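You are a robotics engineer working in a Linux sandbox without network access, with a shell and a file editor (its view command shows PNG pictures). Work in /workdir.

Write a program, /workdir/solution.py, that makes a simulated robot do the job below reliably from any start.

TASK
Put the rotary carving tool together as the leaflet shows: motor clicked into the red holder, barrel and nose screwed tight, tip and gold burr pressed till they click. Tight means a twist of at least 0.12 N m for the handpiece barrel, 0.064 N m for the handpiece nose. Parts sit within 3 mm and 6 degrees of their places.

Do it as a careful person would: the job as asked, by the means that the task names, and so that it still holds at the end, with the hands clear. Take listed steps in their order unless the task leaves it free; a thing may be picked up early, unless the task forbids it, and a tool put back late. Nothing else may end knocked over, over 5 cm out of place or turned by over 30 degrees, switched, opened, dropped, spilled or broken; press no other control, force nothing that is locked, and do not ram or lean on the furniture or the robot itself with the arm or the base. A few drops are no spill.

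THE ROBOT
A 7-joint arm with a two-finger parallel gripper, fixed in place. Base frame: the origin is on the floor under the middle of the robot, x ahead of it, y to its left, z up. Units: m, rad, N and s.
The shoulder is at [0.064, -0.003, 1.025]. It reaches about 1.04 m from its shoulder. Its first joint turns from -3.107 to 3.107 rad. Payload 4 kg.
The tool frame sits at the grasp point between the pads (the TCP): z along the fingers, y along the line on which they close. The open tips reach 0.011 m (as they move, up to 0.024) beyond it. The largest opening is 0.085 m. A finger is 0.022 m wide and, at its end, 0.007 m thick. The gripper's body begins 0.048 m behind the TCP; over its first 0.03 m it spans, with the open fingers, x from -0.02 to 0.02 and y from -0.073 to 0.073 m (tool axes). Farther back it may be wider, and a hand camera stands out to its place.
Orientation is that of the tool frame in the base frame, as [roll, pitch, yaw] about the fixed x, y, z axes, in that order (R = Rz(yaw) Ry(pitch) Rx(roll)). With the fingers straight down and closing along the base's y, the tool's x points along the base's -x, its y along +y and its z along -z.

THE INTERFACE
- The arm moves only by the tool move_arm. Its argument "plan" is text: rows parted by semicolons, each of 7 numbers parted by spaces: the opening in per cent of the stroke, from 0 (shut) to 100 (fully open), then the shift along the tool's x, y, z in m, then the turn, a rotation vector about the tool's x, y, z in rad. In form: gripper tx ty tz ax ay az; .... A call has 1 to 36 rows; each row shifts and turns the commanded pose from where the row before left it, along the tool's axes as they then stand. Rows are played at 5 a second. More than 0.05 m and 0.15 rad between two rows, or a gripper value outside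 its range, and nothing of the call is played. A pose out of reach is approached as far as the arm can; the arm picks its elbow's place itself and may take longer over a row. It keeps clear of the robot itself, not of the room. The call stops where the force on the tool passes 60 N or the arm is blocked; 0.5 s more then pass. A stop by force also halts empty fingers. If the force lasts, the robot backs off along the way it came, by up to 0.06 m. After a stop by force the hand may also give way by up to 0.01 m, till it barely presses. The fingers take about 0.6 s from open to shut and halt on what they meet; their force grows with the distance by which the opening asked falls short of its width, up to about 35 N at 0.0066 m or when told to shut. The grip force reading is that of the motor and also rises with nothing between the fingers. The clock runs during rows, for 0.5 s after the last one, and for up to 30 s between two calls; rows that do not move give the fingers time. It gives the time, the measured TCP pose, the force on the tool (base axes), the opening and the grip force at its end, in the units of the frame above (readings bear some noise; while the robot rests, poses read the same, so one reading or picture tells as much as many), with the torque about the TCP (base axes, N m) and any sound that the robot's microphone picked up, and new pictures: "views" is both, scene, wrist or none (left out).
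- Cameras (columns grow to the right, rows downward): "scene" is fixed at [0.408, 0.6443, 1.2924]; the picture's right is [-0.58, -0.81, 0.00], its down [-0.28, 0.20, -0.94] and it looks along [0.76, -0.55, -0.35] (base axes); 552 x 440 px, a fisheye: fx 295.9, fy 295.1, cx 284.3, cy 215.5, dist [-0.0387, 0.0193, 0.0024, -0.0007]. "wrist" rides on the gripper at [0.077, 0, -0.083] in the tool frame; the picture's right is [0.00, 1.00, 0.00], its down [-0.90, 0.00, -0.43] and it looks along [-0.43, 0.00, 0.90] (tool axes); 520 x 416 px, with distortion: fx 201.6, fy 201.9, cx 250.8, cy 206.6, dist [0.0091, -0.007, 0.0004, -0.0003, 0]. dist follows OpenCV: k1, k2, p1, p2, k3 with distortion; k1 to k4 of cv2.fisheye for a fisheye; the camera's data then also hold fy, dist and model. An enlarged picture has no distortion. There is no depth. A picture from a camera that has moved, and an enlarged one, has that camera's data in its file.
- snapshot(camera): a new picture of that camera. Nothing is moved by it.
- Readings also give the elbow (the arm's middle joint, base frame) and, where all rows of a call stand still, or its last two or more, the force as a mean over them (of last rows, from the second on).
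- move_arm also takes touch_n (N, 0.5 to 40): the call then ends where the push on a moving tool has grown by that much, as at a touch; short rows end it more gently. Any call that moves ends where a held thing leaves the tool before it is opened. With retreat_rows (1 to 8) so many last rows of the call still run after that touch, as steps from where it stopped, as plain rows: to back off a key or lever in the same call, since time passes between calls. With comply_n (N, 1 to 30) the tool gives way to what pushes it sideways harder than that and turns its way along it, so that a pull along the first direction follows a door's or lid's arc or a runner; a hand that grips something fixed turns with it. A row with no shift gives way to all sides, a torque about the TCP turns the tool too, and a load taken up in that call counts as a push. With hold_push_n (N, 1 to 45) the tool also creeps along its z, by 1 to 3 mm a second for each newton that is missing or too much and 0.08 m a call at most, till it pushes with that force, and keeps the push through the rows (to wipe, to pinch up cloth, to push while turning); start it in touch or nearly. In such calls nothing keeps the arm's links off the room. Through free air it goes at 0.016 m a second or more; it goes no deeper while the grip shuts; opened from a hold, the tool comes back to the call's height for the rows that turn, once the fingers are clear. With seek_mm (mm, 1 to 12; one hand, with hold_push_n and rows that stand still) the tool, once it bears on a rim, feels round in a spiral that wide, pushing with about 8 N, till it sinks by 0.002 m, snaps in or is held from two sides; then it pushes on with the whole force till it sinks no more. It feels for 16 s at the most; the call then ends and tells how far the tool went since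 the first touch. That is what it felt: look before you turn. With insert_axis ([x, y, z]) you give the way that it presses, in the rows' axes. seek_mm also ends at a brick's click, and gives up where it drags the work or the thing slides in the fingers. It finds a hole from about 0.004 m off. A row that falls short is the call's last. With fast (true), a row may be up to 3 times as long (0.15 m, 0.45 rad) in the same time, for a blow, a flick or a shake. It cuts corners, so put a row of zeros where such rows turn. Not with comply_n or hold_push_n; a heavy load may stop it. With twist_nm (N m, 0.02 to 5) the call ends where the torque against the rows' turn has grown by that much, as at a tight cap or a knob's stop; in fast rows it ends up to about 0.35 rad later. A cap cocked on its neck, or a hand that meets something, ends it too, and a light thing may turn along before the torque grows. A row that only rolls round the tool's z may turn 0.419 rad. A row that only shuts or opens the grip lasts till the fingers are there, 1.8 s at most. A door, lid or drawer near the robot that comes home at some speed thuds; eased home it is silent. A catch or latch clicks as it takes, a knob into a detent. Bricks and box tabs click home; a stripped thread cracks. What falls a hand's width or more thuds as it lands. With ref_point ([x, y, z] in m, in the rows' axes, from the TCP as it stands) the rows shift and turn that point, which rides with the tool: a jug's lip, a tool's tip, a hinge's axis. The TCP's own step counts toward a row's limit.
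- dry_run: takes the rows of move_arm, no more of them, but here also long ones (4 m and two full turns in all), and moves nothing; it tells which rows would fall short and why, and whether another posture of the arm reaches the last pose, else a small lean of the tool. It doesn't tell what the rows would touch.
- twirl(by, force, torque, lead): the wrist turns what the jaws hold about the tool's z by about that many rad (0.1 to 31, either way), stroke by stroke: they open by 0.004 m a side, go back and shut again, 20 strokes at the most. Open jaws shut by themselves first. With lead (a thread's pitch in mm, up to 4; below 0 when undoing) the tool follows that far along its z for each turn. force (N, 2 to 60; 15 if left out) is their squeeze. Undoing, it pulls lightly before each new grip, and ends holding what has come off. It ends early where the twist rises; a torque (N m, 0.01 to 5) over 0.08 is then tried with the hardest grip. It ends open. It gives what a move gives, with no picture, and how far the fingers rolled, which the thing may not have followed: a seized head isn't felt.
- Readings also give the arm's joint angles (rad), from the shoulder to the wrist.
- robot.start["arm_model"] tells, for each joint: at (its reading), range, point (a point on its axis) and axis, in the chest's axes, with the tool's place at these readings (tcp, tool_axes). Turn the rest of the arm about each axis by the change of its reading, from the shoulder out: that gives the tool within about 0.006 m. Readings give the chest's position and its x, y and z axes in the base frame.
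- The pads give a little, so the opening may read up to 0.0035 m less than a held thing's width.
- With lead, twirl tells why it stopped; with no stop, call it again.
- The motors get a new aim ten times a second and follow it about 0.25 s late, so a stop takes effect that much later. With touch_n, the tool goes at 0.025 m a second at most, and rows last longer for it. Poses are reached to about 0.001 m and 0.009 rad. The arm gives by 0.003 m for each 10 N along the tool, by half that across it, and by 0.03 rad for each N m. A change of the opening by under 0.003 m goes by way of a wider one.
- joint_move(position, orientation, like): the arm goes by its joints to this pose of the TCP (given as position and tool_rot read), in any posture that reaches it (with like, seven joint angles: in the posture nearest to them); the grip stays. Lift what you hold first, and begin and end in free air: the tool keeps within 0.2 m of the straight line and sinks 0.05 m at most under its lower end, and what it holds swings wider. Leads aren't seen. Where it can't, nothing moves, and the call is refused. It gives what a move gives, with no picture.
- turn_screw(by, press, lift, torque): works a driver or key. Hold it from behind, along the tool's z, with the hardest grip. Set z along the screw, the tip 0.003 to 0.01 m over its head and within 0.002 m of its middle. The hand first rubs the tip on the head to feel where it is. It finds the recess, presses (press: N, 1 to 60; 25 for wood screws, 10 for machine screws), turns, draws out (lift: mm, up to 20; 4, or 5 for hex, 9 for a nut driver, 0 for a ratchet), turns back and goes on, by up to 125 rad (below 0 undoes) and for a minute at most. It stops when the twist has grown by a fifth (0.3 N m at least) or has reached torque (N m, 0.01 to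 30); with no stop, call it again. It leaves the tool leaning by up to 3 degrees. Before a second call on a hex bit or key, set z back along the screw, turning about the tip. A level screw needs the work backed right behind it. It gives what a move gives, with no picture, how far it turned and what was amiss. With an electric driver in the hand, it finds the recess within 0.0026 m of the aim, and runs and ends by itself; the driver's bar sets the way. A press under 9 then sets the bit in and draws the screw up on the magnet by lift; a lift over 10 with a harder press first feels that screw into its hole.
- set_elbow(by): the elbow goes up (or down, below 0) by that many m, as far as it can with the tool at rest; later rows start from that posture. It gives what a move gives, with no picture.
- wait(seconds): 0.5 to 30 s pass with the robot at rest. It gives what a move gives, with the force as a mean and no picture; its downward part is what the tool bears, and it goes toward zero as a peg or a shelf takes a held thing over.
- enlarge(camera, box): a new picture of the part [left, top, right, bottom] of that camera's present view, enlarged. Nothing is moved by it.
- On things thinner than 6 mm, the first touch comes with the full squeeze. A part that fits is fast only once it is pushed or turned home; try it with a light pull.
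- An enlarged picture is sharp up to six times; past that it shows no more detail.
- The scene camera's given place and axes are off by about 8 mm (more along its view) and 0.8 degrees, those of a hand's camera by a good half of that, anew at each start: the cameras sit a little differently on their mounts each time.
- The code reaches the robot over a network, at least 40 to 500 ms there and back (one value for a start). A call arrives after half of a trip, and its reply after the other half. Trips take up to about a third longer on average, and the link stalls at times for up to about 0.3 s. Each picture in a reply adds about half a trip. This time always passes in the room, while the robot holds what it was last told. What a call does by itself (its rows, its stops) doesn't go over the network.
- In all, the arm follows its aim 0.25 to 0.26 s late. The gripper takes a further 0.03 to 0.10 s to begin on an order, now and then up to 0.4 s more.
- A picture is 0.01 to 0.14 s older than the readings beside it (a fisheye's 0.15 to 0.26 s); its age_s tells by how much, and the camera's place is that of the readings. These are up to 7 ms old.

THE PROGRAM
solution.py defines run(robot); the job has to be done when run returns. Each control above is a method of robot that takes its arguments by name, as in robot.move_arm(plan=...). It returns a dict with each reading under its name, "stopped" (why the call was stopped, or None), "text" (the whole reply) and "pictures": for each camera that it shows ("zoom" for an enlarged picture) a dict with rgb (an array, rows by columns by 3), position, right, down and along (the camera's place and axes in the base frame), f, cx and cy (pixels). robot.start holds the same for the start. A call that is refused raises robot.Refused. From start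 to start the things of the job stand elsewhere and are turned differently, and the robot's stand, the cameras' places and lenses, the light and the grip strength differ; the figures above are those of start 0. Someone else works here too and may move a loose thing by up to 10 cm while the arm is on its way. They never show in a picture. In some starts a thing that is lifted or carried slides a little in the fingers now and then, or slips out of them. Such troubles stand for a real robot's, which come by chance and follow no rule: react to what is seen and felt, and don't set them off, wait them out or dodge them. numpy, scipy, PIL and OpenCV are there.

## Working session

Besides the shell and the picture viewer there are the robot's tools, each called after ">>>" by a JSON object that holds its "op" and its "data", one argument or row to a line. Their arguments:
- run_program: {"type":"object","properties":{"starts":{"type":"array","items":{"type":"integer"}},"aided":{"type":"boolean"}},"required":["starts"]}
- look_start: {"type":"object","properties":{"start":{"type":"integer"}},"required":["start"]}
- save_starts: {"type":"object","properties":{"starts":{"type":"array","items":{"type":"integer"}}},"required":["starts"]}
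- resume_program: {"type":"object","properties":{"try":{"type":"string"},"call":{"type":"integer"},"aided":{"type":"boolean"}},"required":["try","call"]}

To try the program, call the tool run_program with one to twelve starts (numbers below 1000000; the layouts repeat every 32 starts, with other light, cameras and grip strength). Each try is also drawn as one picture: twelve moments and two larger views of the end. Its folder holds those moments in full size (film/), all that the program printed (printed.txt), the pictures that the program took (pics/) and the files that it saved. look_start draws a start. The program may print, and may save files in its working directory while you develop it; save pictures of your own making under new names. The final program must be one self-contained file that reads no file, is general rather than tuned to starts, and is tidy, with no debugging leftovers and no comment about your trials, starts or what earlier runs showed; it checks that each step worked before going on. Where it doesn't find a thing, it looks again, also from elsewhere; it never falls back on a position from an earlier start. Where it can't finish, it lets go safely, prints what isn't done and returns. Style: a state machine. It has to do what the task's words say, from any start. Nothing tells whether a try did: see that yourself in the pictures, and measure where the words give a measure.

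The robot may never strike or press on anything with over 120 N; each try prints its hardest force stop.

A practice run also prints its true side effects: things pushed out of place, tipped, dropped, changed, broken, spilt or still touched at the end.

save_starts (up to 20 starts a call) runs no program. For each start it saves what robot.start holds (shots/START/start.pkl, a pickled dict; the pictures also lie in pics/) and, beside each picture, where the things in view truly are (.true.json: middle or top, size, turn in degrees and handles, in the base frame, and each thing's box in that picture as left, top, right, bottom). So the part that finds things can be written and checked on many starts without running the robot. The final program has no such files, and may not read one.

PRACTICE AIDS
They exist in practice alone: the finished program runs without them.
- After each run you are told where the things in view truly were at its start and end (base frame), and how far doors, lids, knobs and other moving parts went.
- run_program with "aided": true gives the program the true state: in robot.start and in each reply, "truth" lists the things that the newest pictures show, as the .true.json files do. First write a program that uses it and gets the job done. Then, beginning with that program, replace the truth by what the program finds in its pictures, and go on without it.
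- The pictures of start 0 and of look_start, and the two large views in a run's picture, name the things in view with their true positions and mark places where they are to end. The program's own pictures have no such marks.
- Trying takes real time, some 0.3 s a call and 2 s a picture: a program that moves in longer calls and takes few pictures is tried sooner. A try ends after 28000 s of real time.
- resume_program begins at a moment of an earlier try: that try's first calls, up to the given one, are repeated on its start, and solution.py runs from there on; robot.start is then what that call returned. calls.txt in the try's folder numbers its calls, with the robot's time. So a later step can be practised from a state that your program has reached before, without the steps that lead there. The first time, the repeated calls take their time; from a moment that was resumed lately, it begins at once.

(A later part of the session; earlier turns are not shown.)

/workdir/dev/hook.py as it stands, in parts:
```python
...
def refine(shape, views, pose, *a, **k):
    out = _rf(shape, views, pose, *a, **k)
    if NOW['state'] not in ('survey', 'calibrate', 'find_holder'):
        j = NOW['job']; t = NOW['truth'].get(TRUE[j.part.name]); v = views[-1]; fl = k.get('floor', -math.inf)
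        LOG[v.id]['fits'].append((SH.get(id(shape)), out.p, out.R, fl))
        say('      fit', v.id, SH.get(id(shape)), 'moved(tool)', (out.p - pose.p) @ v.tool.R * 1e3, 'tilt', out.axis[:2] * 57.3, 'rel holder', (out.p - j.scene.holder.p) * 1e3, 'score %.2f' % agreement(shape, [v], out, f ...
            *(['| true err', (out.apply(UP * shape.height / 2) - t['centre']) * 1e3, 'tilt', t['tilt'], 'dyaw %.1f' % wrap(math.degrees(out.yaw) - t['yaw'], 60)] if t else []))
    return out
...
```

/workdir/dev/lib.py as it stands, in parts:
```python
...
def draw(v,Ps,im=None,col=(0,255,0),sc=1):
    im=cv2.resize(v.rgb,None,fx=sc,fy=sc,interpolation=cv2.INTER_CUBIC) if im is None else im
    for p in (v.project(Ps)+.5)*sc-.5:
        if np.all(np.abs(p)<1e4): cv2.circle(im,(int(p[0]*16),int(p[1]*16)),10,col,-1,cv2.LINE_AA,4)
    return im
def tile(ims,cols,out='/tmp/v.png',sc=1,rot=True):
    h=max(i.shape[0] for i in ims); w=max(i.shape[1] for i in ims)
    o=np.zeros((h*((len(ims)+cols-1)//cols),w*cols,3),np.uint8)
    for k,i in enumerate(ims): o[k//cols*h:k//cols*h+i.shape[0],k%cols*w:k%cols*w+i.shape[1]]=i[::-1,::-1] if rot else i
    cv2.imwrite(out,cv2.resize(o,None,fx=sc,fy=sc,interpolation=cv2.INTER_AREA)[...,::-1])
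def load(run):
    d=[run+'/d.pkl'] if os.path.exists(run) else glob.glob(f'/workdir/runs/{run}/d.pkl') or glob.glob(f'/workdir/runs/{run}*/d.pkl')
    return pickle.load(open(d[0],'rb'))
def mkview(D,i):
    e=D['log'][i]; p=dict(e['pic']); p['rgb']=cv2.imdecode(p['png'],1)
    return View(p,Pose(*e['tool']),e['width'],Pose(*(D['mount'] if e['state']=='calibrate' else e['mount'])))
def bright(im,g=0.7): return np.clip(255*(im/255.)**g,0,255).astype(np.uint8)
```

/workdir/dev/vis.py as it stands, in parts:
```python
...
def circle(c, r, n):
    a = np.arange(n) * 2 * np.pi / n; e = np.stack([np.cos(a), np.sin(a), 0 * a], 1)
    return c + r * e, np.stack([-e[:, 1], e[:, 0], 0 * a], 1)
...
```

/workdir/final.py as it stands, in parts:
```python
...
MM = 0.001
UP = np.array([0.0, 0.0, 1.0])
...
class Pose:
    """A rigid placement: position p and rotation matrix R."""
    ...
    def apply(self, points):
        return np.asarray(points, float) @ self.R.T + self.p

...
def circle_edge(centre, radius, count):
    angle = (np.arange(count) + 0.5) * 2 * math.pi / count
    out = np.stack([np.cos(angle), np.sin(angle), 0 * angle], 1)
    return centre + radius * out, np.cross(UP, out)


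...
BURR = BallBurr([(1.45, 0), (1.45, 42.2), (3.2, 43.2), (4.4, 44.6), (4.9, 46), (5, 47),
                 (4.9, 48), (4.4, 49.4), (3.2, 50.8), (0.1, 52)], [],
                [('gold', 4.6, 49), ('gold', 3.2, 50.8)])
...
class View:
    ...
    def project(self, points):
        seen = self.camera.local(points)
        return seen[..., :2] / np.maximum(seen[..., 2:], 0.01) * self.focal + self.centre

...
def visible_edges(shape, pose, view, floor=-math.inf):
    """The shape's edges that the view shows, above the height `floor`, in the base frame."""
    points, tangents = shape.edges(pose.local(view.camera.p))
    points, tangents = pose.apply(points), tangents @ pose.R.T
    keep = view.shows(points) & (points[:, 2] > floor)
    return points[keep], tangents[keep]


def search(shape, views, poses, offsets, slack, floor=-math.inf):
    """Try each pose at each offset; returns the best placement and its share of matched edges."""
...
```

>>> {"op": "run_program", "data": {
  "starts": [7,17,9,10,11,12,13,15,16,18],
  "aided": true
}}

```text
start 7: the program ran to its end; ended at 637 s after 273 calls; force stops 0; side effects: none; picture: runs/022_start7/film.png
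truly, at the start (base frame, m): drive coupling middle [0.601, 0.001, 0.75], turned 12.0 degrees; collet spindle middle [0.787, -0.017, 0.789], turned -90.0 degrees; ribbed lock ring middle [0.586, 0.075, 0.755], turned -82.0 degrees; handpiece motor middle [0.77, 0.17, 0.779], turned 130.0 degrees; handpiece barrel middle [0.559, 0.284, 0.764], turned 136.0 degrees; handpiece nose middle [0.709, 0.18, 0.765], turned -50.0 degrees; nose tip middle [0.639, 0.098, 0.745], turned -68.0 degrees; gold ball burr middle [0.787, -0.097, 0.77], turned -90.0 degrees; blue taper burr middle [0.787, -0.057, 0.771], turned -90.0 degrees; burr block middle [0.787, -0.057, 0.75], turned -90.0 degrees
truly, at the end (base frame, m): collet spindle middle [0.73, 0.08, 0.871], turned -90.0 degrees; ribbed lock ring middle [0.73, 0.081, 0.839], turned -83.0 degrees; handpiece motor middle [0.73, 0.08, 0.792], turned 148.0 degrees; handpiece barrel middle [0.73, 0.08, 0.838], turned 47.0 degrees; handpiece nose middle [0.73, 0.08, 0.879], turned -48.0 degrees; nose tip middle [0.73, 0.08, 0.905], turned -61.0 degrees; gold ball burr middle [0.73, 0.08, 0.915], turned -90.0 degrees; blue taper burr middle [0.787, -0.057, 0.771], turned -90.0 degrees; burr block middle [0.787, -0.057, 0.75], turned -90.0 degrees
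The carving tool is put together.
fin cal sur tou |motor * pre. |coupling *. |spindle *. |barrel * scr. |lock ring *. |nose gra sur |nose * scr. |tip * pre. |gold burr * pre. fin cpu 93

start 17: the program ran to its end; ended at 484 s after 189 calls; force stops 0; side effects: none; picture: runs/022_start17/film.png
truly, at the start (base frame, m): drive coupling middle [0.461, 0.222, 0.75], turned -140.0 degrees; collet spindle middle [0.759, 0.133, 0.789], turned -35.0 degrees; ribbed lock ring middle [0.7, 0.083, 0.755], turned 85.0 degrees; handpiece motor middle [0.51, 0.203, 0.779], turned -4.0 degrees; handpiece barrel middle [0.587, 0.059, 0.764], turned -65.0 degrees; handpiece nose middle [0.692, -0.019, 0.765], turned -36.0 degrees; nose tip middle [0.64, 0.338, 0.745], turned -134.0 degrees
truly, at the end (base frame, m): drive coupling middle [0.461, 0.222, 0.75], turned -140.0 degrees; collet spindle middle [0.759, 0.133, 0.789], turned -35.0 degrees; ribbed lock ring middle [0.7, 0.083, 0.755], turned 85.0 degrees; handpiece motor middle [0.474, 0.267, 0.754], turned 44.0 degrees; handpiece barrel middle [0.587, 0.059, 0.764], turned -65.0 degrees; handpiece nose middle [0.692, -0.019, 0.765], turned -36.0 degrees
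Stopped: could not find the part (motor). Not done: motor, coupling, spindle, barrel, lock ring, nose, tip, gold burr
fin cal sur tou |motor gra car rec sur |motor sur sur sur |motor sur sur sur |motor sur cpu 349

start 9: the program ran to its end; ended at 630 s after 255 calls; force stops 0; side effects: none; picture: runs/022_start9/film.png
truly, at the start (base frame, m): drive coupling middle [0.635, -0.236, 0.75], turned 108.0 degrees; collet spindle middle [0.637, -0.1, 0.789], turned -80.0 degrees; ribbed lock ring middle [0.441, -0.24, 0.755], turned 63.0 degrees; handpiece motor middle [0.67, 0.137, 0.779], turned 26.0 degrees; handpiece barrel middle [0.492, -0.052, 0.764], turned 89.0 degrees; handpiece nose middle [0.49, 0.149, 0.765], turned 103.0 degrees; nose tip middle [0.698, 0.081, 0.745], turned 177.0 degrees; burr block middle [0.644, -0.139, 0.75], turned -80.0 degrees; carving tool leaflet middle [0.891, -0.034, 0.873], turned -94.0 degrees
truly, at the end (base frame, m): collet spindle middle [0.58, -0.02, 0.871], turned -81.0 degrees; ribbed lock ring middle [0.58, -0.02, 0.839], turned 65.0 degrees; handpiece motor middle [0.58, -0.02, 0.792], turned 28.0 degrees; handpiece barrel middle [0.58, -0.02, 0.838], turned 95.0 degrees; handpiece nose middle [0.58, -0.02, 0.879], turned 106.0 degrees; nose tip middle [0.58, -0.02, 0.905], turned 175.0 degrees; gold ball burr middle [0.58, -0.02, 0.915], turned -73.0 degrees; burr block middle [0.645, -0.139, 0.75], turned -80.0 degrees
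The carving tool is put together.
fin cal sur tou |motor * pre. |coupling *. |spindle *. |barrel * scr. |lock ring *. |nose * scr. |tip * pre. |gold burr * pre. fin cpu 72

start 10: the program ran to its end; ended at 702 s after 277 calls; force stops 0; side effects: none; picture: runs/022_start10/film.png
truly, at the start (base frame, m): drive coupling middle [0.662, -0.154, 0.75], turned -84.0 degrees; collet spindle middle [0.791, -0.122, 0.789], turned -90.0 degrees; ribbed lock ring middle [0.526, -0.162, 0.755], turned 105.0 degrees; handpiece motor middle [0.59, -0.099, 0.779], turned -27.0 degrees; handpiece barrel middle [0.58, 0.11, 0.764], turned -28.0 degrees; handpiece nose middle [0.513, 0.093, 0.765], turned -169.0 degrees; nose tip middle [0.701, 0.067, 0.745], turned -55.0 degrees; gold ball burr middle [0.791, -0.202, 0.77], turned -90.0 degrees
truly, at the end (base frame, m): collet spindle middle [0.68, -0.069, 0.871], turned -89.0 degrees; ribbed lock ring middle [0.68, -0.07, 0.839], turned 107.0 degrees; handpiece motor middle [0.68, -0.07, 0.792], turned -32.0 degrees; handpiece barrel middle [0.68, -0.07, 0.838], turned -29.0 degrees; handpiece nose middle [0.68, -0.07, 0.879], turned -165.0 degrees; nose tip middle [0.68, -0.07, 0.905], turned -54.0 degrees; gold ball burr middle [0.68, -0.069, 0.915], turned -89.0 degrees; blue taper burr middle [0.791, -0.161, 0.771], turned -90.0 degrees; burr block middle [0.791, -0.161, 0.75], turned -90.0 degrees
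The carving tool is put together.
fin cal sur tou |motor * pre. |coupling *. |spindle *. |barrel * scr. |lock ring *. |nose * scr. |tip * pre. |gold burr * pre. fin cpu 77

start 11: the program ran to its end; ended at 908 s after 407 calls; force stops 0; side effects: none; picture: runs/022_start11/film.png
truly, at the start (base frame, m): drive coupling middle [0.587, 0.039, 0.75], turned -41.0 degrees; collet spindle middle [0.762, 0.043, 0.789], turned -86.0 degrees; ribbed lock ring middle [0.53, -0.061, 0.755], turned -63.0 degrees; handpiece motor middle [0.61, 0.101, 0.779], turned 53.0 degrees; handpiece barrel middle [0.517, 0.194, 0.764], turned 172.0 degrees; handpiece nose middle [0.581, 0.193, 0.765], turned -69.0 degrees; nose tip middle [0.636, 0.019, 0.745], turned 111.0 degrees; black plug middle [0.75, -0.44, 0.747], turned -90.0 degrees; burr block middle [0.764, 0.003, 0.75], turned -86.0 degrees; blue plug middle [0.836, -0.31, 0.747], turned -90.0 degrees
truly, at the end (base frame, m): ribbed lock ring middle [0.68, 0.031, 0.839], turned -60.0 degrees; handpiece motor middle [0.68, 0.03, 0.792], turned 28.0 degrees; handpiece barrel middle [0.68, 0.03, 0.838], turned 173.0 degrees; handpiece nose middle [0.68, 0.03, 0.879], turned -66.0 degrees; nose tip middle [0.681, 0.03, 0.908], turned 112.0 degrees; gold ball burr middle [0.767, -0.037, 0.77], turned -87.0 degrees; burr block middle [0.764, 0.003, 0.75], turned -87.0 degrees
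Stopped: could not find the part (tip). Not done: tip, gold burr
fin cal sur tou |motor gra car ali SLID2.0 ins pre. |coupling *. |spindle *. |barrel * scr. |lock ring *. |nose * scr. |tip sur |tip * pre. sur sur sur sur sur sur sur sur cpu 195

start 12: the program ran to its end; ended at 726 s after 310 calls; force stops 0; side effects: none; picture: runs/022_start12/film.png
truly, at the start (base frame, m): collet spindle middle [0.616, -0.105, 0.789], turned -57.0 degrees; ribbed lock ring middle [0.438, 0.001, 0.755], turned 36.0 degrees; handpiece motor middle [0.523, 0.059, 0.779], turned -68.0 degrees; handpiece barrel middle [0.422, 0.15, 0.764], turned -1.0 degrees; handpiece nose middle [0.593, 0.083, 0.765], turned 62.0 degrees; nose tip middle [0.439, -0.136, 0.745], turned -91.0 degrees; gold ball burr middle [0.66, -0.173, 0.77], turned -57.0 degrees; blue taper burr middle [0.638, -0.139, 0.771], turned -57.0 degrees; burr block middle [0.638, -0.139, 0.75], turned -57.0 degrees; blue plug middle [0.736, -0.36, 0.747], turned -90.0 degrees; black plug middle [0.65, -0.49, 0.747], turned -90.0 degrees
truly, at the end (base frame, m): collet spindle middle [0.58, -0.02, 0.871], turned -56.0 degrees; ribbed lock ring middle [0.58, -0.02, 0.839], turned 36.0 degrees; handpiece motor middle [0.58, -0.02, 0.792], turned -31.0 degrees; handpiece barrel middle [0.58, -0.02, 0.838], turned -5.0 degrees; handpiece nose middle [0.58, -0.02, 0.879], turned 65.0 degrees; nose tip middle [0.58, -0.02, 0.905], turned -92.0 degrees; gold ball burr middle [0.58, -0.02, 0.915], turned -56.0 degrees; blue taper burr middle [0.637, -0.138, 0.771], turned -56.0 degrees; burr block middle [0.637, -0.138, 0.75], turned -56.0 degrees
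The carving tool is put together.
fin cal sur tou |motor gra car ali SLID10.0 ins pre. |coupling *. |spindle *. |barrel gra sur |barrel * scr. |lock ring *. |nose * scr. |tip * pre. |gold burr * pre. fin cpu 103

start 13: the program ran to its end; ended at 721 s after 294 calls; force stops 0; side effects: none; picture: runs/022_start13/film.png
truly, at the start (base frame, m): drive coupling middle [0.628, 0.146, 0.75], turned -129.0 degrees; collet spindle middle [0.677, -0.104, 0.789], turned -69.0 degrees; ribbed lock ring middle [0.473, -0.013, 0.755], turned -1.0 degrees; handpiece motor middle [0.549, -0.222, 0.779], turned -149.0 degrees; handpiece barrel middle [0.717, -0.01, 0.764], turned -21.0 degrees; handpiece nose middle [0.553, 0.179, 0.765], turned -105.0 degrees; nose tip middle [0.486, -0.09, 0.745], turned 25.0 degrees; gold ball burr middle [0.706, -0.178, 0.77], turned -69.0 degrees
truly, at the end (base frame, m): collet spindle middle [0.58, -0.019, 0.871], turned -69.0 degrees; ribbed lock ring middle [0.58, -0.02, 0.839], turned -3.0 degrees; handpiece motor middle [0.58, -0.02, 0.792], turned -152.0 degrees; handpiece barrel middle [0.58, -0.02, 0.838], turned -18.0 degrees; handpiece nose middle [0.58, -0.02, 0.879], turned -105.0 degrees; nose tip middle [0.58, -0.02, 0.905], turned 22.0 degrees; gold ball burr middle [0.58, -0.02, 0.915], turned -69.0 degrees; burr block middle [0.691, -0.14, 0.75], turned -70.0 degrees
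The carving tool is put together.
fin cal sur tou |motor * pre. |coupling *. |spindle *. |barrel * scr. |lock ring *. |nose * scr. |tip gra car ali SLID3.4 ins pre. |gold burr gra car ali SLID1.9 ins pre. fin cpu 75

start 15: the program ran to its end; ended at 644 s after 293 calls; force stops 0; side effects: none; picture: runs/022_start15/film.png
truly, at the start (base frame, m): drive coupling middle [0.73, 0.027, 0.75], turned -56.0 degrees; collet spindle middle [0.672, -0.051, 0.789], turned -94.0 degrees; ribbed lock ring middle [0.666, 0.021, 0.755], turned 141.0 degrees; handpiece motor middle [0.581, 0.016, 0.779], turned -75.0 degrees; handpiece barrel middle [0.746, 0.111, 0.764], turned -18.0 degrees; handpiece nose middle [0.52, -0.05, 0.765], turned -77.0 degrees; nose tip middle [0.455, 0.023, 0.745], turned -121.0 degrees; gold ball burr middle [0.666, -0.131, 0.77], turned -94.0 degrees
truly, at the end (base frame, m): collet spindle middle [0.58, 0.08, 0.871], turned -95.0 degrees; ribbed lock ring middle [0.58, 0.08, 0.839], turned 143.0 degrees; handpiece motor middle [0.58, 0.08, 0.792], turned -92.0 degrees; handpiece barrel middle [0.58, 0.08, 0.838], turned -12.0 degrees; handpiece nose middle [0.58, 0.08, 0.879], turned -73.0 degrees; nose tip middle [0.58, 0.08, 0.905], turned -120.0 degrees; gold ball burr middle [0.58, 0.08, 0.915], turned -94.0 degrees
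The carving tool is put together.
fin cal sur tou |motor * pre. |coupling *. |spindle *. |barrel * scr. |lock ring *. |nose * scr. |tip * pre. |gold burr gra car ali SLID1.8 ins pre. fin cpu 75

start 16: the program ran to its end; ended at 793 s after 293 calls; force stops 0; side effects: none; picture: runs/022_start16/film.png
truly, at the start (base frame, m): drive coupling middle [0.669, 0.036, 0.75], turned -76.0 degrees; collet spindle middle [0.595, 0.008, 0.789], turned -93.0 degrees; ribbed lock ring middle [0.795, 0.134, 0.755], turned 5.0 degrees; handpiece motor middle [0.535, 0.109, 0.779], turned 9.0 degrees; handpiece barrel middle [0.568, 0.216, 0.764], turned -94.0 degrees; handpiece nose middle [0.726, 0.148, 0.765], turned -105.0 degrees; gold ball burr middle [0.59, -0.072, 0.77], turned -93.0 degrees; blue taper burr middle [0.592, -0.032, 0.771], turned -93.0 degrees; burr block middle [0.592, -0.032, 0.75], turned -93.0 degrees
truly, at the end (base frame, m): collet spindle middle [0.63, 0.13, 0.871], turned -94.0 degrees; ribbed lock ring middle [0.63, 0.13, 0.839], turned 7.0 degrees; handpiece motor middle [0.63, 0.13, 0.792], turned 28.0 degrees; handpiece barrel middle [0.63, 0.13, 0.838], turned -85.0 degrees; handpiece nose middle [0.63, 0.13, 0.879], turned -104.0 degrees; nose tip middle [0.63, 0.13, 0.905], turned -4.0 degrees; gold ball burr middle [0.63, 0.13, 0.915], turned -76.0 degrees; blue taper burr middle [0.592, -0.032, 0.771], turned -94.0 degrees; burr block middle [0.592, -0.032, 0.75], turned -94.0 degrees
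The carving tool is put together.
fin cal sur tou |motor * pre. |coupling *. |spindle *. |barrel * scr. |lock ring *. |nose * scr. |tip * pre. |gold burr gra car ali SLID1.9 ins ali ins pre. fin cpu 73

start 18: the program ran to its end; ended at 781 s after 296 calls; force stops 0; side effects: none; picture: runs/022_start18/film.png
truly, at the start (base frame, m): drive coupling middle [0.498, -0.049, 0.75], turned 4.0 degrees; collet spindle middle [0.683, -0.044, 0.789], turned -125.0 degrees; ribbed lock ring middle [0.44, 0.144, 0.755], turned -93.0 degrees; handpiece motor middle [0.497, 0.029, 0.779], turned 72.0 degrees; handpiece barrel middle [0.404, 0.195, 0.764], turned 164.0 degrees; handpiece nose middle [0.508, -0.098, 0.765], turned 6.0 degrees; nose tip middle [0.71, 0.128, 0.745], turned 58.0 degrees; gold ball burr middle [0.637, -0.109, 0.77], turned -125.0 degrees
truly, at the end (base frame, m): collet spindle middle [0.58, 0.031, 0.871], turned -125.0 degrees; ribbed lock ring middle [0.58, 0.03, 0.839], turned -90.0 degrees; handpiece motor middle [0.58, 0.03, 0.792], turned 88.0 degrees; handpiece barrel middle [0.58, 0.03, 0.838], turned 166.0 degrees; handpiece nose middle [0.58, 0.03, 0.879], turned 14.0 degrees; nose tip middle [0.58, 0.03, 0.905], turned 54.0 degrees; gold ball burr middle [0.58, 0.031, 0.915], turned -124.0 degrees; blue taper burr middle [0.66, -0.077, 0.771], turned -125.0 degrees; burr block middle [0.66, -0.077, 0.75], turned -125.0 degrees
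The carving tool is put together.
fin cal sur tou |motor * pre. |coupling *. |spindle *. |barrel * scr. |lock ring *. |nose * scr. |tip gra sur |tip * pre. |gold burr * pre. fin cpu 89
```

```bash
cd /workdir && grep -A14 "^GRASP motor" runs/022_start17/log.txt | cut -c1-330 | head -18; echo; grep -A22 "^GRASP tip" runs/022_start11/log.txt | cut -c1-250 | head -26; echo; for r in runs/022_*; do grep HELD $r/log.txt | python3 -c "
import sys,re,numpy as np
for l in sys.stdin:
    v=[np.array(x.split(),float) for x in re.findall(r'\[([^\]]*)\]',l)]
    if np.linalg.norm(v[0])>1.2 or (len(v)>2 and np.linalg.norm(v[2])>1.5) or float(re.search(r'score (\S+)',l).group(1))<.45: print('$r'[9:],l.strip())
"; done; grep -h -A1 "^TOUCH" runs/022_*/log.txt | grep -o "table.*\|went.*" | paste - - ; grep -h "^APPROACH motor" runs/022_*/log.txt | grep -o "table.*" | tr '\n' ' '
```

```text
GRASP motor t=91 tool [509.3 203.8 864.1] j [ 1.12  0.99  1.35  1.64 -0.99  1.34 -2.37] elb 1.25 w 0.0435 table 0.7402 stance [0.39 0.  ]
      play 18 {'touch_n': 4} went [ -0.6   0.5 -69.8] F [-0.01 -0.26  0.26] w 0.0435  
      fit 12 KEYED_MOTOR moved(tool) [ 0.17 -0.06 -0.  ] tilt [ 0. -0.] rel holder [-90.9   54.96  -0.  ] score 0.61 | true err [0.07 0.39 0.66] tilt 0 dyaw 0.7
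CARRY motor t=104 tool [509.8 203.4 792.2] j [ 1.09  1.1   1.25  1.7  -1.11  1.23 -2.3 ] elb 1.21 w 0.0279 table 0.7402
      play 8 {} went [-0.3 -0.1  0.3] F [0.6 0.7 0. ] w 0.0000 foot [ 0.46  0.82 86.4 ] stopped in row 1: the held thing left the tool; the commanded pose is now the measured one 
RECOVER motor t=110 tool [601.3 149.1 890.6] j [ 0.83  1.    1.25  1.33 -0.94  1.44 -2.07] elb 1.25 w 0.0000 table 0.7402
SURVEY motor t=112 tool [601.4 149.2 890.8] j [ 0.83  1.    1.25  1.33 -0.94  1.44 -2.07] elb 1.25 w 0.0434 table 0.7402
      seen motor [230.27 177.79 740.16] [0.29] err [-243.73  -89.21   25.66]
      seen coupling [461.35 222.24 740.16] [0.62] err [0.35 0.24 0.16]
      seen spindle [758.5  131.94 751.16] [0.48 0.48] err [-0.5  -1.06  0.66]
      seen barrel [587.52  59.33 740.16] [0.46 0.46] err [0.52 0.33 0.16]
      seen lock ring [700.56  83.07 740.16] [0.58 0.58 0.57 0.57 0.24 0.24] err [ 0.56  0.07 -0.34]
      seen nose [691.5  -18.95 740.16] [0.58 0.26 0.26] err [-0.5   0.05  0.16]
      seen tip [640.09 337.5  740.16] [0.43 0.31 0.21] err [ 0.09 -0.5   0.16]
      seen gold burr [824.74  86.78 744.16] [0.54 0.31 0.29] err [-0.26 -0.22  0.16]

GRASP tip t=637 tool [627.2  21.  865.7] j [-0.26  0.64 -0.47  1.78  0.76  0.48  2.38] elb 1.37 w 0.0316 table 0.7401 stance [6.24 0.4 ]
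      play 24 {'touch_n': 4} went [ -0.8  -0.8 -95.9] F [-0.01 -0.45 -0.38] w 0.0316  
      fit 43 TIP moved(tool) [-0.05 -0.06  0.02] tilt [0. 0.] rel holder [-44.05 -10.79   0.  ] score 0.63 | true err [-0.16  0.35  0.08] tilt 0 dyaw 7.3
CARRY tip t=657 tool [627.7  22.1 767. ] j [-0.04  0.78 -0.14  1.86  0.97  0.15  2.13] elb 1.32 w 0.0140 table 0.7401
ALIGN tip t=664 tool [671.3  30.3 949. ] j [-0.34  0.63 -0.66  1.53  0.66  0.75  2.57] elb 1.37 w 0.0140 table 0.7401
      fit 44 TIP moved(tool) [-0.41  0.16 -0.  ] tilt [-0.71 -0.36] rel holder [  0.05   0.3  182.19] score 0.58 | true err [-0.12  0.42  0.27] tilt 1 dyaw 8.5
      fit 44 TIP moved(tool) [0.01 0.15 0.26] tilt [-0.51 -0.37] rel holder [ -0.55   0.3  182.52] score 0.58 | true err [-0.71  0.42  0.6 ] tilt 1 dyaw 8.5
      HELD 44 tip moved [-0.41  0.16 -0.  ] turned [-0.07 -0.65  0.28] score 0.58 true slide [-0.37 -0.28  0.27] tilt 1
INSERT tip t=667 tool [671.9  29.9 938.7] j [-0.34  0.65 -0.66  1.53  0.66  0.75  2.58] elb 1.36 w 0.0140 table 0.7401
      play 8 {'hold_push_n': 6} went [ 0.6  0.2 -7.3] F [-0.41 -0.19  3.47] w 0.0140 foot [1.03 0.12 4.52]  
PRESS tip t=669 tool [672.5  30.1 931.4] j [-0.33  0.66 -0.65  1.55  0.68  0.72  2.56] elb 1.36 w 0.0140 table 0.7401
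      play 8 {'hold_push_n': 18} went [ 0.7  0.2 -8.7] F [-1.51 -0.6  12.99] w 0.0140 foot [ 1.94  0.26 -4.12]  
      play 8 {'hold_push_n': 26} went [ 1.1  0.  -4.1] F [-4.57 -0.96 22.22] w 0.0153 foot [ 3.34  0.27 -8.12]  
      play 8 {'hold_push_n': 34} went [  1.8  -0.1 -21. ] F [-1.92 -0.92 24.32] w 0.0205 foot [  5.27   0.18 -29.07]  
RELEASE tip t=676 tool [676.1  30.2 897.6] j [-0.3   0.69 -0.58  1.61  0.74  0.61  2.49] elb 1.35 w 0.0205 table 0.7401
      play 6 {'hold_push_n': 1} went [ 0.  -0.1  0.1] F [6.82 0.35 4.99] w 0.0205 foot [  4.87   0.14 -29.11]  
VERIFY tip t=682 tool [673.1  29.8 906.8] j [-0.32  0.69 -0.62  1.57  0.71  0.68  2.54] elb 1.35 w 0.0604 table 0.7401
      fit 45 TIP moved(tool) [ 0.25 -0.08 -0.46] tilt [0.09 0.22] rel holder [ -0.01   0.32 163.33] score 0.23 | true err [-1.11  0.48  0.41] tilt 23 dyaw -22.0
      STACK tip [-0.01  0.32  3.33] score 0.23 fast False
SURVEY tip t=682 tool [673.1  29.8 906.8] j [-0.32  0.69 -0.62  1.57  0.71  0.68  2.54] elb 1.35 w 0.0604 table 0.7401
      seen tip None [] ([0.681, 0.03, 0.908], 23)
      seen gold burr [766.51 -36.74 744.08] [0.52] err [-0.49  0.26  0.08]
      leaflet [931.31  18.61 740.08] [0.93, 0.023, 0.873] block [763.55   3.21 740.08] [0.764, 0.003, 0.75]

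start11 HELD 15 motor moved [-0.52  0.24 -1.93] turned [-0.1  -0.53 -1.29] score 0.57 true slide [-1.32  0.07 -0.02] tilt 0
start12 HELD 15 motor moved [ 0.37 -0.05 10.04] turned [ 0.33  0.3  -0.91] score 0.59 true slide [ 1.02 -0.06 10.5 ] tilt 0
start13 HELD 42 tip moved [ 0.03  0.12 -3.44] turned [-0.05  0.51 -0.  ] score 0.66 true slide [ 0.07 -0.09 -3.83] tilt 0
start13 HELD 47 gold burr moved [-0.03  0.34  1.87] turned [-0.23 -0.01  0.08] score 0.59 true slide [-0.66 -0.04  2.48] tilt 1
start15 HELD 47 gold burr moved [-1.82 -0.33 -0.01] turned [ 0.66 -1.94  0.05] score 0.57 true slide [-1.19  0.18  0.43] tilt 1
start16 HELD 47 gold burr moved [-1.86  0.22 -0.03] turned [-0.   -2.36 -0.  ] score 0.59 true slide [0.18 0.44 0.48] tilt 1
table 0.7398	went [ 0.2  0.1 -8. ] F [-0.86  0.21  2.29] w 0.0296  
table 0.7409	went [-0.2  0.1 -9.3] F [-0.75  0.13  2.45] w 0.0298  
table 0.7408	went [ 0.1  0.3 -7.6] F [-0.38  0.38  2.43] w 0.0289  
table 0.7394	went [-0.4  0.  -6. ] F [-0.46  0.28  2.93] w 0.0297  
table 0.7398	went [ 0.8  0.  -6.9] F [0.6  0.25 2.56] w 0.0291  
table 0.7404	went [ 0.4  0.3 -8.8] F [-0.61 -0.09  2.25] w 0.0298  
table 0.7404	went [ 0.2  0.4 -8.6] F [-0.6   0.11  2.3 ] w 0.0295  
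table 0.7417	went [ 0.4  0.6 -9.6] F [-0.6  -0.18  2.5 ] w 0.0288  
table 0.7402	went [ 0.1 -0.1 -7.8] F [-0.83  0.04  2.61] w 0.0296  
table 0.7391	went [ 0.5  0.  -6.8] F [-0.73  0.44  2.74] w 0.0291  
table 0.7401 table 0.7401 table 0.7403 table 0.7401 table 0.7402 table 0.7402 table 0.7402 table 0.7402 table 0.7402 table 0.7402 table 0.7401 table 0.7401 table 0.7401 
```

```bash
cd /workdir && awk '$2>100 && $2<115' runs/022_start17/calls.txt; ls runs/022_start17/film | head -30; python3 - <<'EOF'
exec(open('/workdir/dev/lib.py').read())
ims=[]
for r in ('022_start16','022_start15','022_start13'):
    D=load(r); L=D['log']
    i=[i for i,e in enumerate(L) if e['part']=='gold burr' and e['state']=='align'][0]
    n,p,R,fl=L[i+1]['fits'][-1]
    for k in (i,i+1):
        v=mkview(D,k); ims.append(draw(v,visible_edges(BURR,Pose(p,R),v)[0],bright(v.rgb)))
D=load('022_start11'); L=D['log']
for st in ('grasp','align','verify'):
    i=[i for i,e in enumerate(L) if e['part']=='tip' and e['state']==st][-1]; ims.append(bright(mkview(D,i).rgb))
tile(ims,3)
EOF
```

```text
47 100.6 s move_arm
48 101.9 s move_arm
49 103.7 s move_arm
50 105.6 s move_arm
51 106.9 s move_arm
52 107.7 s move_arm
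53 109.2 s move_arm
54 110.0 s move_arm
55 111.6 s move_arm
56 113.5 s move_arm
00_0s.png
01_15s.png
02_38s.png
03_80s.png
04_91s.png
05_110s.png
06_125s.png
07_181s.png
08_269s.png
09_317s.png
10_425s.png
11_484s.png
```

View /tmp/v.png

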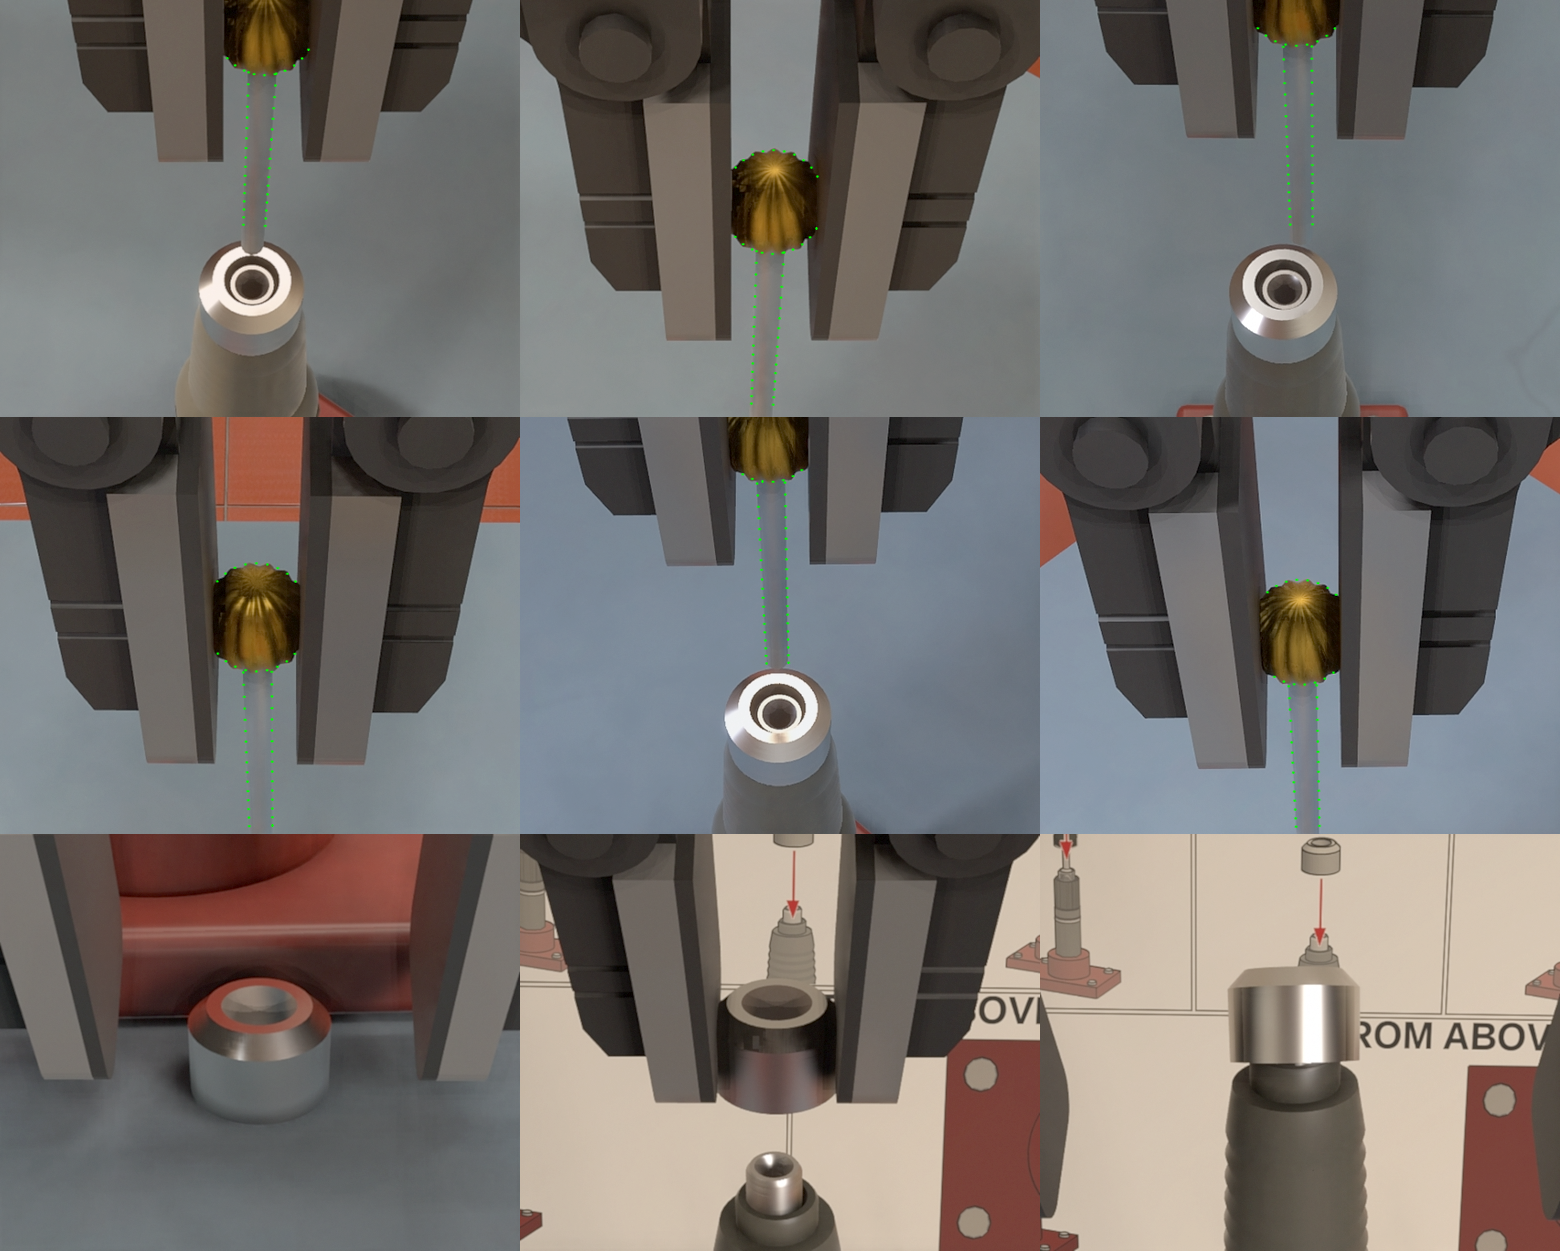

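View /workdir/runs/022_start17/film.png

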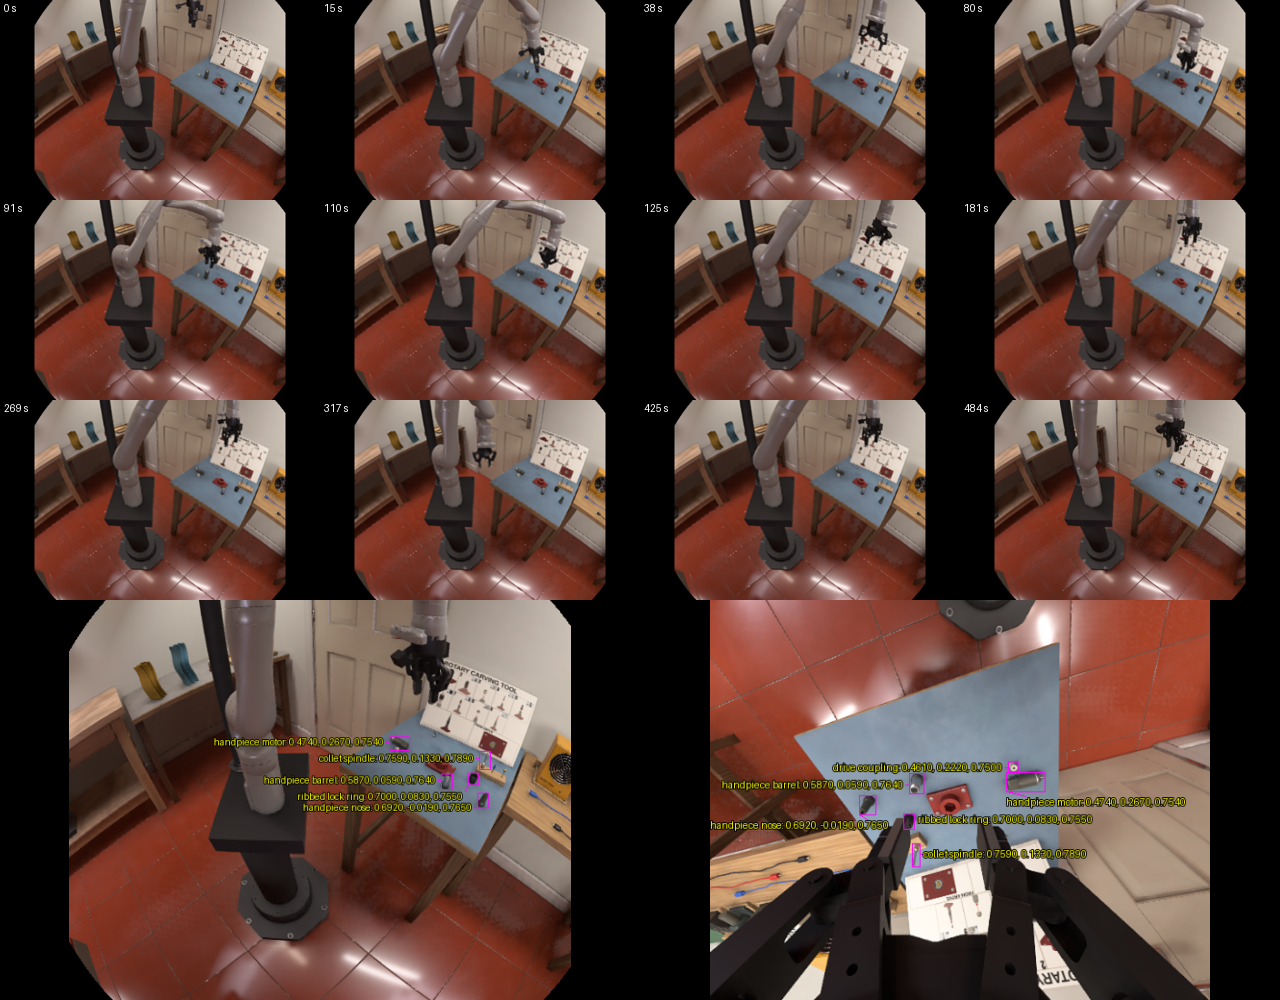

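```bash
cd /workdir && sed -n '/^GRASP motor/,/^APPROACH coup/p' runs/022_start11/log.txt | cut -c1-200; sed -n '/^GRASP tip/,/^RELEASE tip/p' runs/022_start13/log.txt | cut -c1-200;  sed -n '/^GRASP gold/,/^RELEASE gold/p' runs/022_start16/log.txt | cut -c1-200; grep -h "^GRASP" runs/02[02]_*/log.txt | grep -o "^GRASP [a-z]*\|stance.*" | paste - - | awk '{gsub(/[\[\]]/,""); if ($NF+0!=0) print $2,$NF}' | sort | uniq -c | tr '\n' ';'
```

```text
GRASP motor t=104 tool [609.2 100.4 863.9] j [ 0.04  0.77 -0.25  1.34  0.2   1.05  2.26] elb 1.33 w 0.0435 table 0.7401 stance [5.72 0.  ]
      play 18 {'touch_n': 4} went [  1.4  -1.5 -67.8] F [-0.06 -0.12 -0.03] w 0.0435  
      fit 13 KEYED_MOTOR moved(tool) [-0.06 -0.04 -0.  ] tilt [ 0. -0.] rel holder [-69.83  70.5    0.  ] score 0.62 | true err [ 0.06 -0.35  0.58] tilt 0 dyaw 0.7
CARRY motor t=117 tool [610.2 100.1 792.7] j [ 0.06  0.87 -0.22  1.4   0.21  0.9   2.25] elb 1.30 w 0.0272 table 0.7401
ALIGN motor t=125 tool [680.4  31.7 838.1] j [-0.02  0.93 -0.15  1.07  0.13  1.15  2.05] elb 1.28 w 0.0272 table 0.7401
      fit 15 KEYED_MOTOR moved(tool) [-1.45  0.26 -0.02] tilt [-0.93  0.96] rel holder [ 1.39  0.89 45.42] score 0.19 | true err [-0.36  0.7  -0.01] tilt 0 dyaw 2.6
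      fit 15 KEYED_MOTOR moved(tool) [-0.52  0.24 -0.43] tilt [-0.46  0.32] rel holder [ 0.83  1.64 47.33] score 0.46 | true err [-0.59  1.    1.91] tilt 0 dyaw 2.5
      HELD 15 motor moved [-0.52  0.24 -1.93] turned [-0.1  -0.53 -1.29] score 0.57 true slide [-1.32  0.07 -0.02] tilt 0
INSERT motor t=131 tool [679.7  29.8 826.8] j [-0.03  0.95 -0.15  1.08  0.13  1.13  2.04] elb 1.27 w 0.0272 table 0.7401
      play 12 {'hold_push_n': 6} went [  0.    0.9 -11.2] F [-0.9   0.29  2.08] w 0.0272 foot [-0.28  0.96 12.83]  
      play 8 {'hold_push_n': 6} went [ 0.   0.  -3.1] F [-1.45  0.38  3.88] w 0.0272 foot [-0.25  0.92  9.73]  
      play 7 {'hold_push_n': 6} went [ 0.1  0.  -1.3] F [-1.97  0.82  4.25] w 0.0272 foot [-0.18  0.96  8.43]  
      play 7 {'hold_push_n': 6} went [-0.1  0.2 -1.1] F [-2.04  0.76  4.01] w 0.0272 foot [-0.28  1.16  7.33]  
      play 7 {'hold_push_n': 6} went [-0.1  0.  -1.7] F [-2.03  0.61  4.12] w 0.0272 foot [-0.38  1.16  5.63]  
      play 6 {'hold_push_n': 6} went [ 0.  -0.1 -0.5] F [-2.4   0.91  4.26] w 0.0272 foot [-0.38  1.06  5.13]  
PRESS motor t=144 tool [679.6  30.8 807.9] j [-0.03  0.97 -0.15  1.09  0.13  1.09  2.03] elb 1.26 w 0.0272 table 0.7401
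      play 8 {'hold_push_n': 18} went [-0.1  0.1 -3.2] F [-6.62  0.8  14.37] w 0.0272 foot [-0.45  1.12  1.93]  heard: snap
RELEASE motor t=146 tool [679.5  30.9 804.7] j [-0.03  0.98 -0.15  1.09  0.13  1.09  2.03] elb 1.26 w 0.0272 table 0.7401
      play 6 {'hold_push_n': 1} went [ 0.  -0.1  0. ] F [-2.07  1.86  2.16] w 0.0272 foot [-0.39  1.13  1.93]  
VERIFY motor t=152 tool [679.4  30.  817.1] j [-0.03  0.96 -0.16  1.09  0.13  1.11  2.03] elb 1.27 w 0.0606 table 0.7401
      fit 16 MOTOR moved(tool) [ 0.59  0.08 -0.48] tilt [-0.02 -0.07] rel holder [ 0.14  0.14 12.29] score 0.57 | true err [ 0.02  0.23 -0.13] tilt 0 dyaw 2.0
      STACK motor [0.14 0.14 0.29] score 0.61 fast True
APPROACH coupling t=152 tool [679.4  30.  817.1] j [-0.03  0.96 -0.16  1.09  0.13  1.11  2.03] elb 1.27 w 0.0606 table 0.7401
GRASP tip t=617 tool [484.6 -89.2 865.1] j [-0.06  0.51  0.21  1.83 -0.14  0.81 -0.46] elb 1.39 w 0.0600 table 0.7401 stance [2.34 0.  ]
      play 24 {'touch_n': 4} went [  2.1   0.1 -95.6] F [ 0.13 -0.13 -0.04] w 0.0310  
      fit 41 TIP moved(tool) [ 0.1   0.19 -0.  ] tilt [-0.  0.] rel holder [-93.96 -70.27  -0.  ] score 0.60 | true err [ 0.14 -0.13  0.07] tilt 0 dyaw -24.9
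CARRY tip t=630 tool [486.3 -88.8 766.2] j [-0.1   0.71  0.16  1.9  -0.2   0.55 -0.41] elb 1.34 w 0.0145 table 0.7401
ALIGN tip t=638 tool [578.3 -19.4 948.3] j [ 0.09  0.57  0.21  1.4  -0.13  1.19 -0.66] elb 1.38 w 0.0140 table 0.7401
      fit 42 TIP moved(tool) [-0.26 -0.03 -0.  ] tilt [ 0.89 -1.16] rel holder [ -1.38   0.06 182.1 ] score -0.06 | true err [-0.21  0.09 -3.82] tilt 0 dyaw -21.9
      fit 42 TIP moved(tool) [0.03 0.12 0.16] tilt [-0.31  0.42] rel holder [ -1.29  -0.26 185.54] score 0.66 | true err [-0.21 -0.09 -0.39] tilt 0 dyaw -21.9
      HELD 42 tip moved [ 0.03  0.12 -3.44] turned [-0.05  0.51 -0.  ] score 0.66 true slide [ 0.07 -0.09 -3.83] tilt 0
INSERT tip t=650 tool [579.6 -19.2 935.8] j [ 0.08  0.59  0.21  1.4  -0.14  1.17 -0.65] elb 1.37 w 0.0140 table 0.7401
      play 8 {'hold_push_n': 6} went [  0.6  -0.3 -12.2] F [-0.89 -0.44  2.61] w 0.0140 foot [ 0.48 -0.24  0.83]  heard: snap
PRESS tip t=652 tool [580.2 -19.5 923.6] j [ 0.08  0.61  0.21  1.42 -0.14  1.13 -0.65] elb 1.37 w 0.0140 table 0.7401
RELEASE tip t=652 tool [580.2 -19.5 923.6] j [ 0.08  0.61  0.21  1.42 -0.14  1.13 -0.65] elb 1.37 w 0.0140 table 0.7401
GRASP gold burr t=698 tool [591.6 -71.1 865.3] j [-0.01  0.7   0.22  1.45 -0.17  1.   -0.66] elb 1.34 w 0.0601 table 0.7402 stance [2.21 0.  ]
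      play 16 {'touch_n': 4} went [  0.1  -0.1 -58.3] F [-0.07 -0.25  0.28] w 0.0261  
      fit 45 BURR moved(tool) [-0.61 -0.05 -0.  ] tilt [-0.04 -0.86] rel holder [ -40.11 -201.05    4.  ] score 0.47 | true err [-0.24  0.69  0.18] tilt 0 dyaw -26.9
CARRY gold burr t=709 tool [590.  -71.3 803.4] j [-0.02  0.79  0.2   1.51 -0.19  0.86 -0.64] elb 1.32 w 0.0098 table 0.7402
ALIGN gold burr t=719 tool [630.2 130.5 981.7] j [ 0.33  0.71  0.22  1.03 -0.14  1.41 -1.06] elb 1.34 w 0.0098 table 0.7402
      fit 47 BURR moved(tool) [-1.86  0.22 -0.03] tilt [ 1.6  -2.08] rel holder [ -1.03   1.72 182.33] score 0.56 | true err [-0.41  0.91  0.48] tilt 1 dyaw -27.0
      fit 47 BURR moved(tool) [-0.69 -0.21 -0.46] tilt [ 1.09 -1.34] rel holder [ -0.38   0.75 182.86] score 0.55 | true err [0.01 0.28 1.03] tilt 1 dyaw -27.0
      HELD 47 gold burr moved [-1.86  0.22 -0.03] turned [-0.   -2.36 -0.  ] score 0.59 true slide [0.18 0.44 0.48] tilt 1
INSERT gold burr t=729 tool [629.6 130.7 972.7] j [ 0.36  0.7   0.23  1.09 -0.11  1.35 -1.08] elb 1.34 w 0.0098 table 0.7402
      play 12 {'hold_push_n': 6} went [ 0.9  0.1 -4.7] F [-0.3   0.39  4.55] w 0.0098 foot [ 1.04  0.08 19.6 ]  
      play 10 {'hold_push_n': 6} went [-0.4  0.   0. ] F [-0.28  0.28  5.57] w 0.0098 foot [ 0.68  0.12 19.6 ]  
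ALIGN gold burr t=737 tool [630.  130.8 971.8] j [ 0.36  0.7   0.23  1.09 -0.11  1.34 -1.08] elb 1.35 w 0.0098 table 0.7402
      fit 49 BURR moved(tool) [-0.13  0.5  -0.01] tilt [0.42 0.05] rel holder [  0.1   -0.08 172.4 ] score 0.54 | true err [-0.81  1.07 -0.42] tilt 3 dyaw -26.3
      fit 49 BURR moved(tool) [-0.36  0.51 -0.4 ] tilt [ 0.83 -0.49] rel holder [ -0.05   0.11 172.88] score 0.52 | true err [-0.78  1.03  0.06] tilt 3 dyaw -26.2
      HELD 49 gold burr moved [-0.13  0.5  -0.01] turned [-0.61 -0.12 -0.27] score 0.58 true slide [ 1.29  0.22 -0.36] tilt 3
INSERT gold burr t=753 tool [629.7 130.8 971.9] j [ 0.36  0.69  0.24  1.11 -0.11  1.32 -1.09] elb 1.35 w 0.0098 table 0.7402
      play 11 {'hold_push_n': 6} went [ 0.5  0.2 -4. ] F [-0.29  0.27  4.81] w 0.0098 foot [ 1.    0.27 19.5 ]  
      play 10 {'hold_push_n': 6} went [0. 0. 0.] F [-0.24  0.22  5.82] w 0.0098 foot [ 1.    0.27 19.5 ]  
      play 5 {'hold_push_n': 10, 'seek_mm': 3} went [  0.1   1.1 -24.7] F [-0.28  0.15  7.03] w 0.0088 foot [ 0.83  1.32 -5.2 ] stopped in row 5: it sank and bears again, or is held from two sides; th
      play 2 {'hold_push_n': 10} went [ 0.4  0.1 -0.2] F [-1.18 -0.87  5.64] w 0.0088 foot [ 1.5   1.47 -5.4 ]  
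PRESS gold burr t=775 tool [630.7 132.2 943. ] j [ 0.36  0.71  0.23  1.16 -0.12  1.24 -1.09] elb 1.34 w 0.0088 table 0.7402
RELEASE gold burr t=775 tool [630.7 132.2 943. ] j [ 0.36  0.71  0.23  1.16 -0.12  1.24 -1.09] elb 1.34 w 0.0088 table 0.7402
      1 barrel -0.08;      1 gold -0.16;      1 gold -0.24;      1 gold -0.32;      1 gold 0.16;      1 lock -0.08;      1 lock -0.16;      1 motor 0.16;      1 motor 0.32;      1 nose 0.16;      2 spindle -0.24;      2 spindle 0.08;      1 spindle 0.16;      3 tip -0.08;      1 tip 0.16;      1 tip 0.4;
```

```bash
cd /workdir && cat > dev/t15.py <<'EOF'
exec(open('/workdir/dev/lib.py').read())
ims=[]
for r in ('022_start16','022_start15','022_start13','022_start7','022_start9','022_start10','022_start12','022_start18'):
    D=load(r); L=D['log']
    i=[i for i,e in enumerate(L) if e['part']=='gold burr' and e['state']=='align'][0]
    vs=[mkview(D,i),mkview(D,i+1)]; v=vs[0]; exp=v.tool*Pose(*L[i]['held'])
    q=refine(BURR,vs,exp,[MM,MM,.05*MM,.02,.001,.01],axes=v.tool.R)
    c=v.project(q.p); sc=6
    M=np.array([[sc,0,100-sc*c[0]],[0,sc,110-sc*c[1]]]); im=cv2.warpAffine(v.rgb,M,(200,300),flags=cv2.INTER_CUBIC).astype(float)
    im=np.clip((im-im.min())/(np.percentile(im,97)-im.min())*255,0,255).astype(np.uint8); raw=im.copy()
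    P=np.concatenate([circle_edge(UP*z*MM,1.45*MM,24)[0] for z in (0,)]+[[[0,0,0]]])
    for p in v.project(q.apply(P))@M[:,:2].T+M[:,2]: cv2.circle(im,(int(p[0]),int(p[1])),1,(0,255,0),-1)
    ims+= [raw,im]
tile(ims[::2]+ims[1::2],8)
EOF
python3 dev/t15.py
```

```text
(no output)
```

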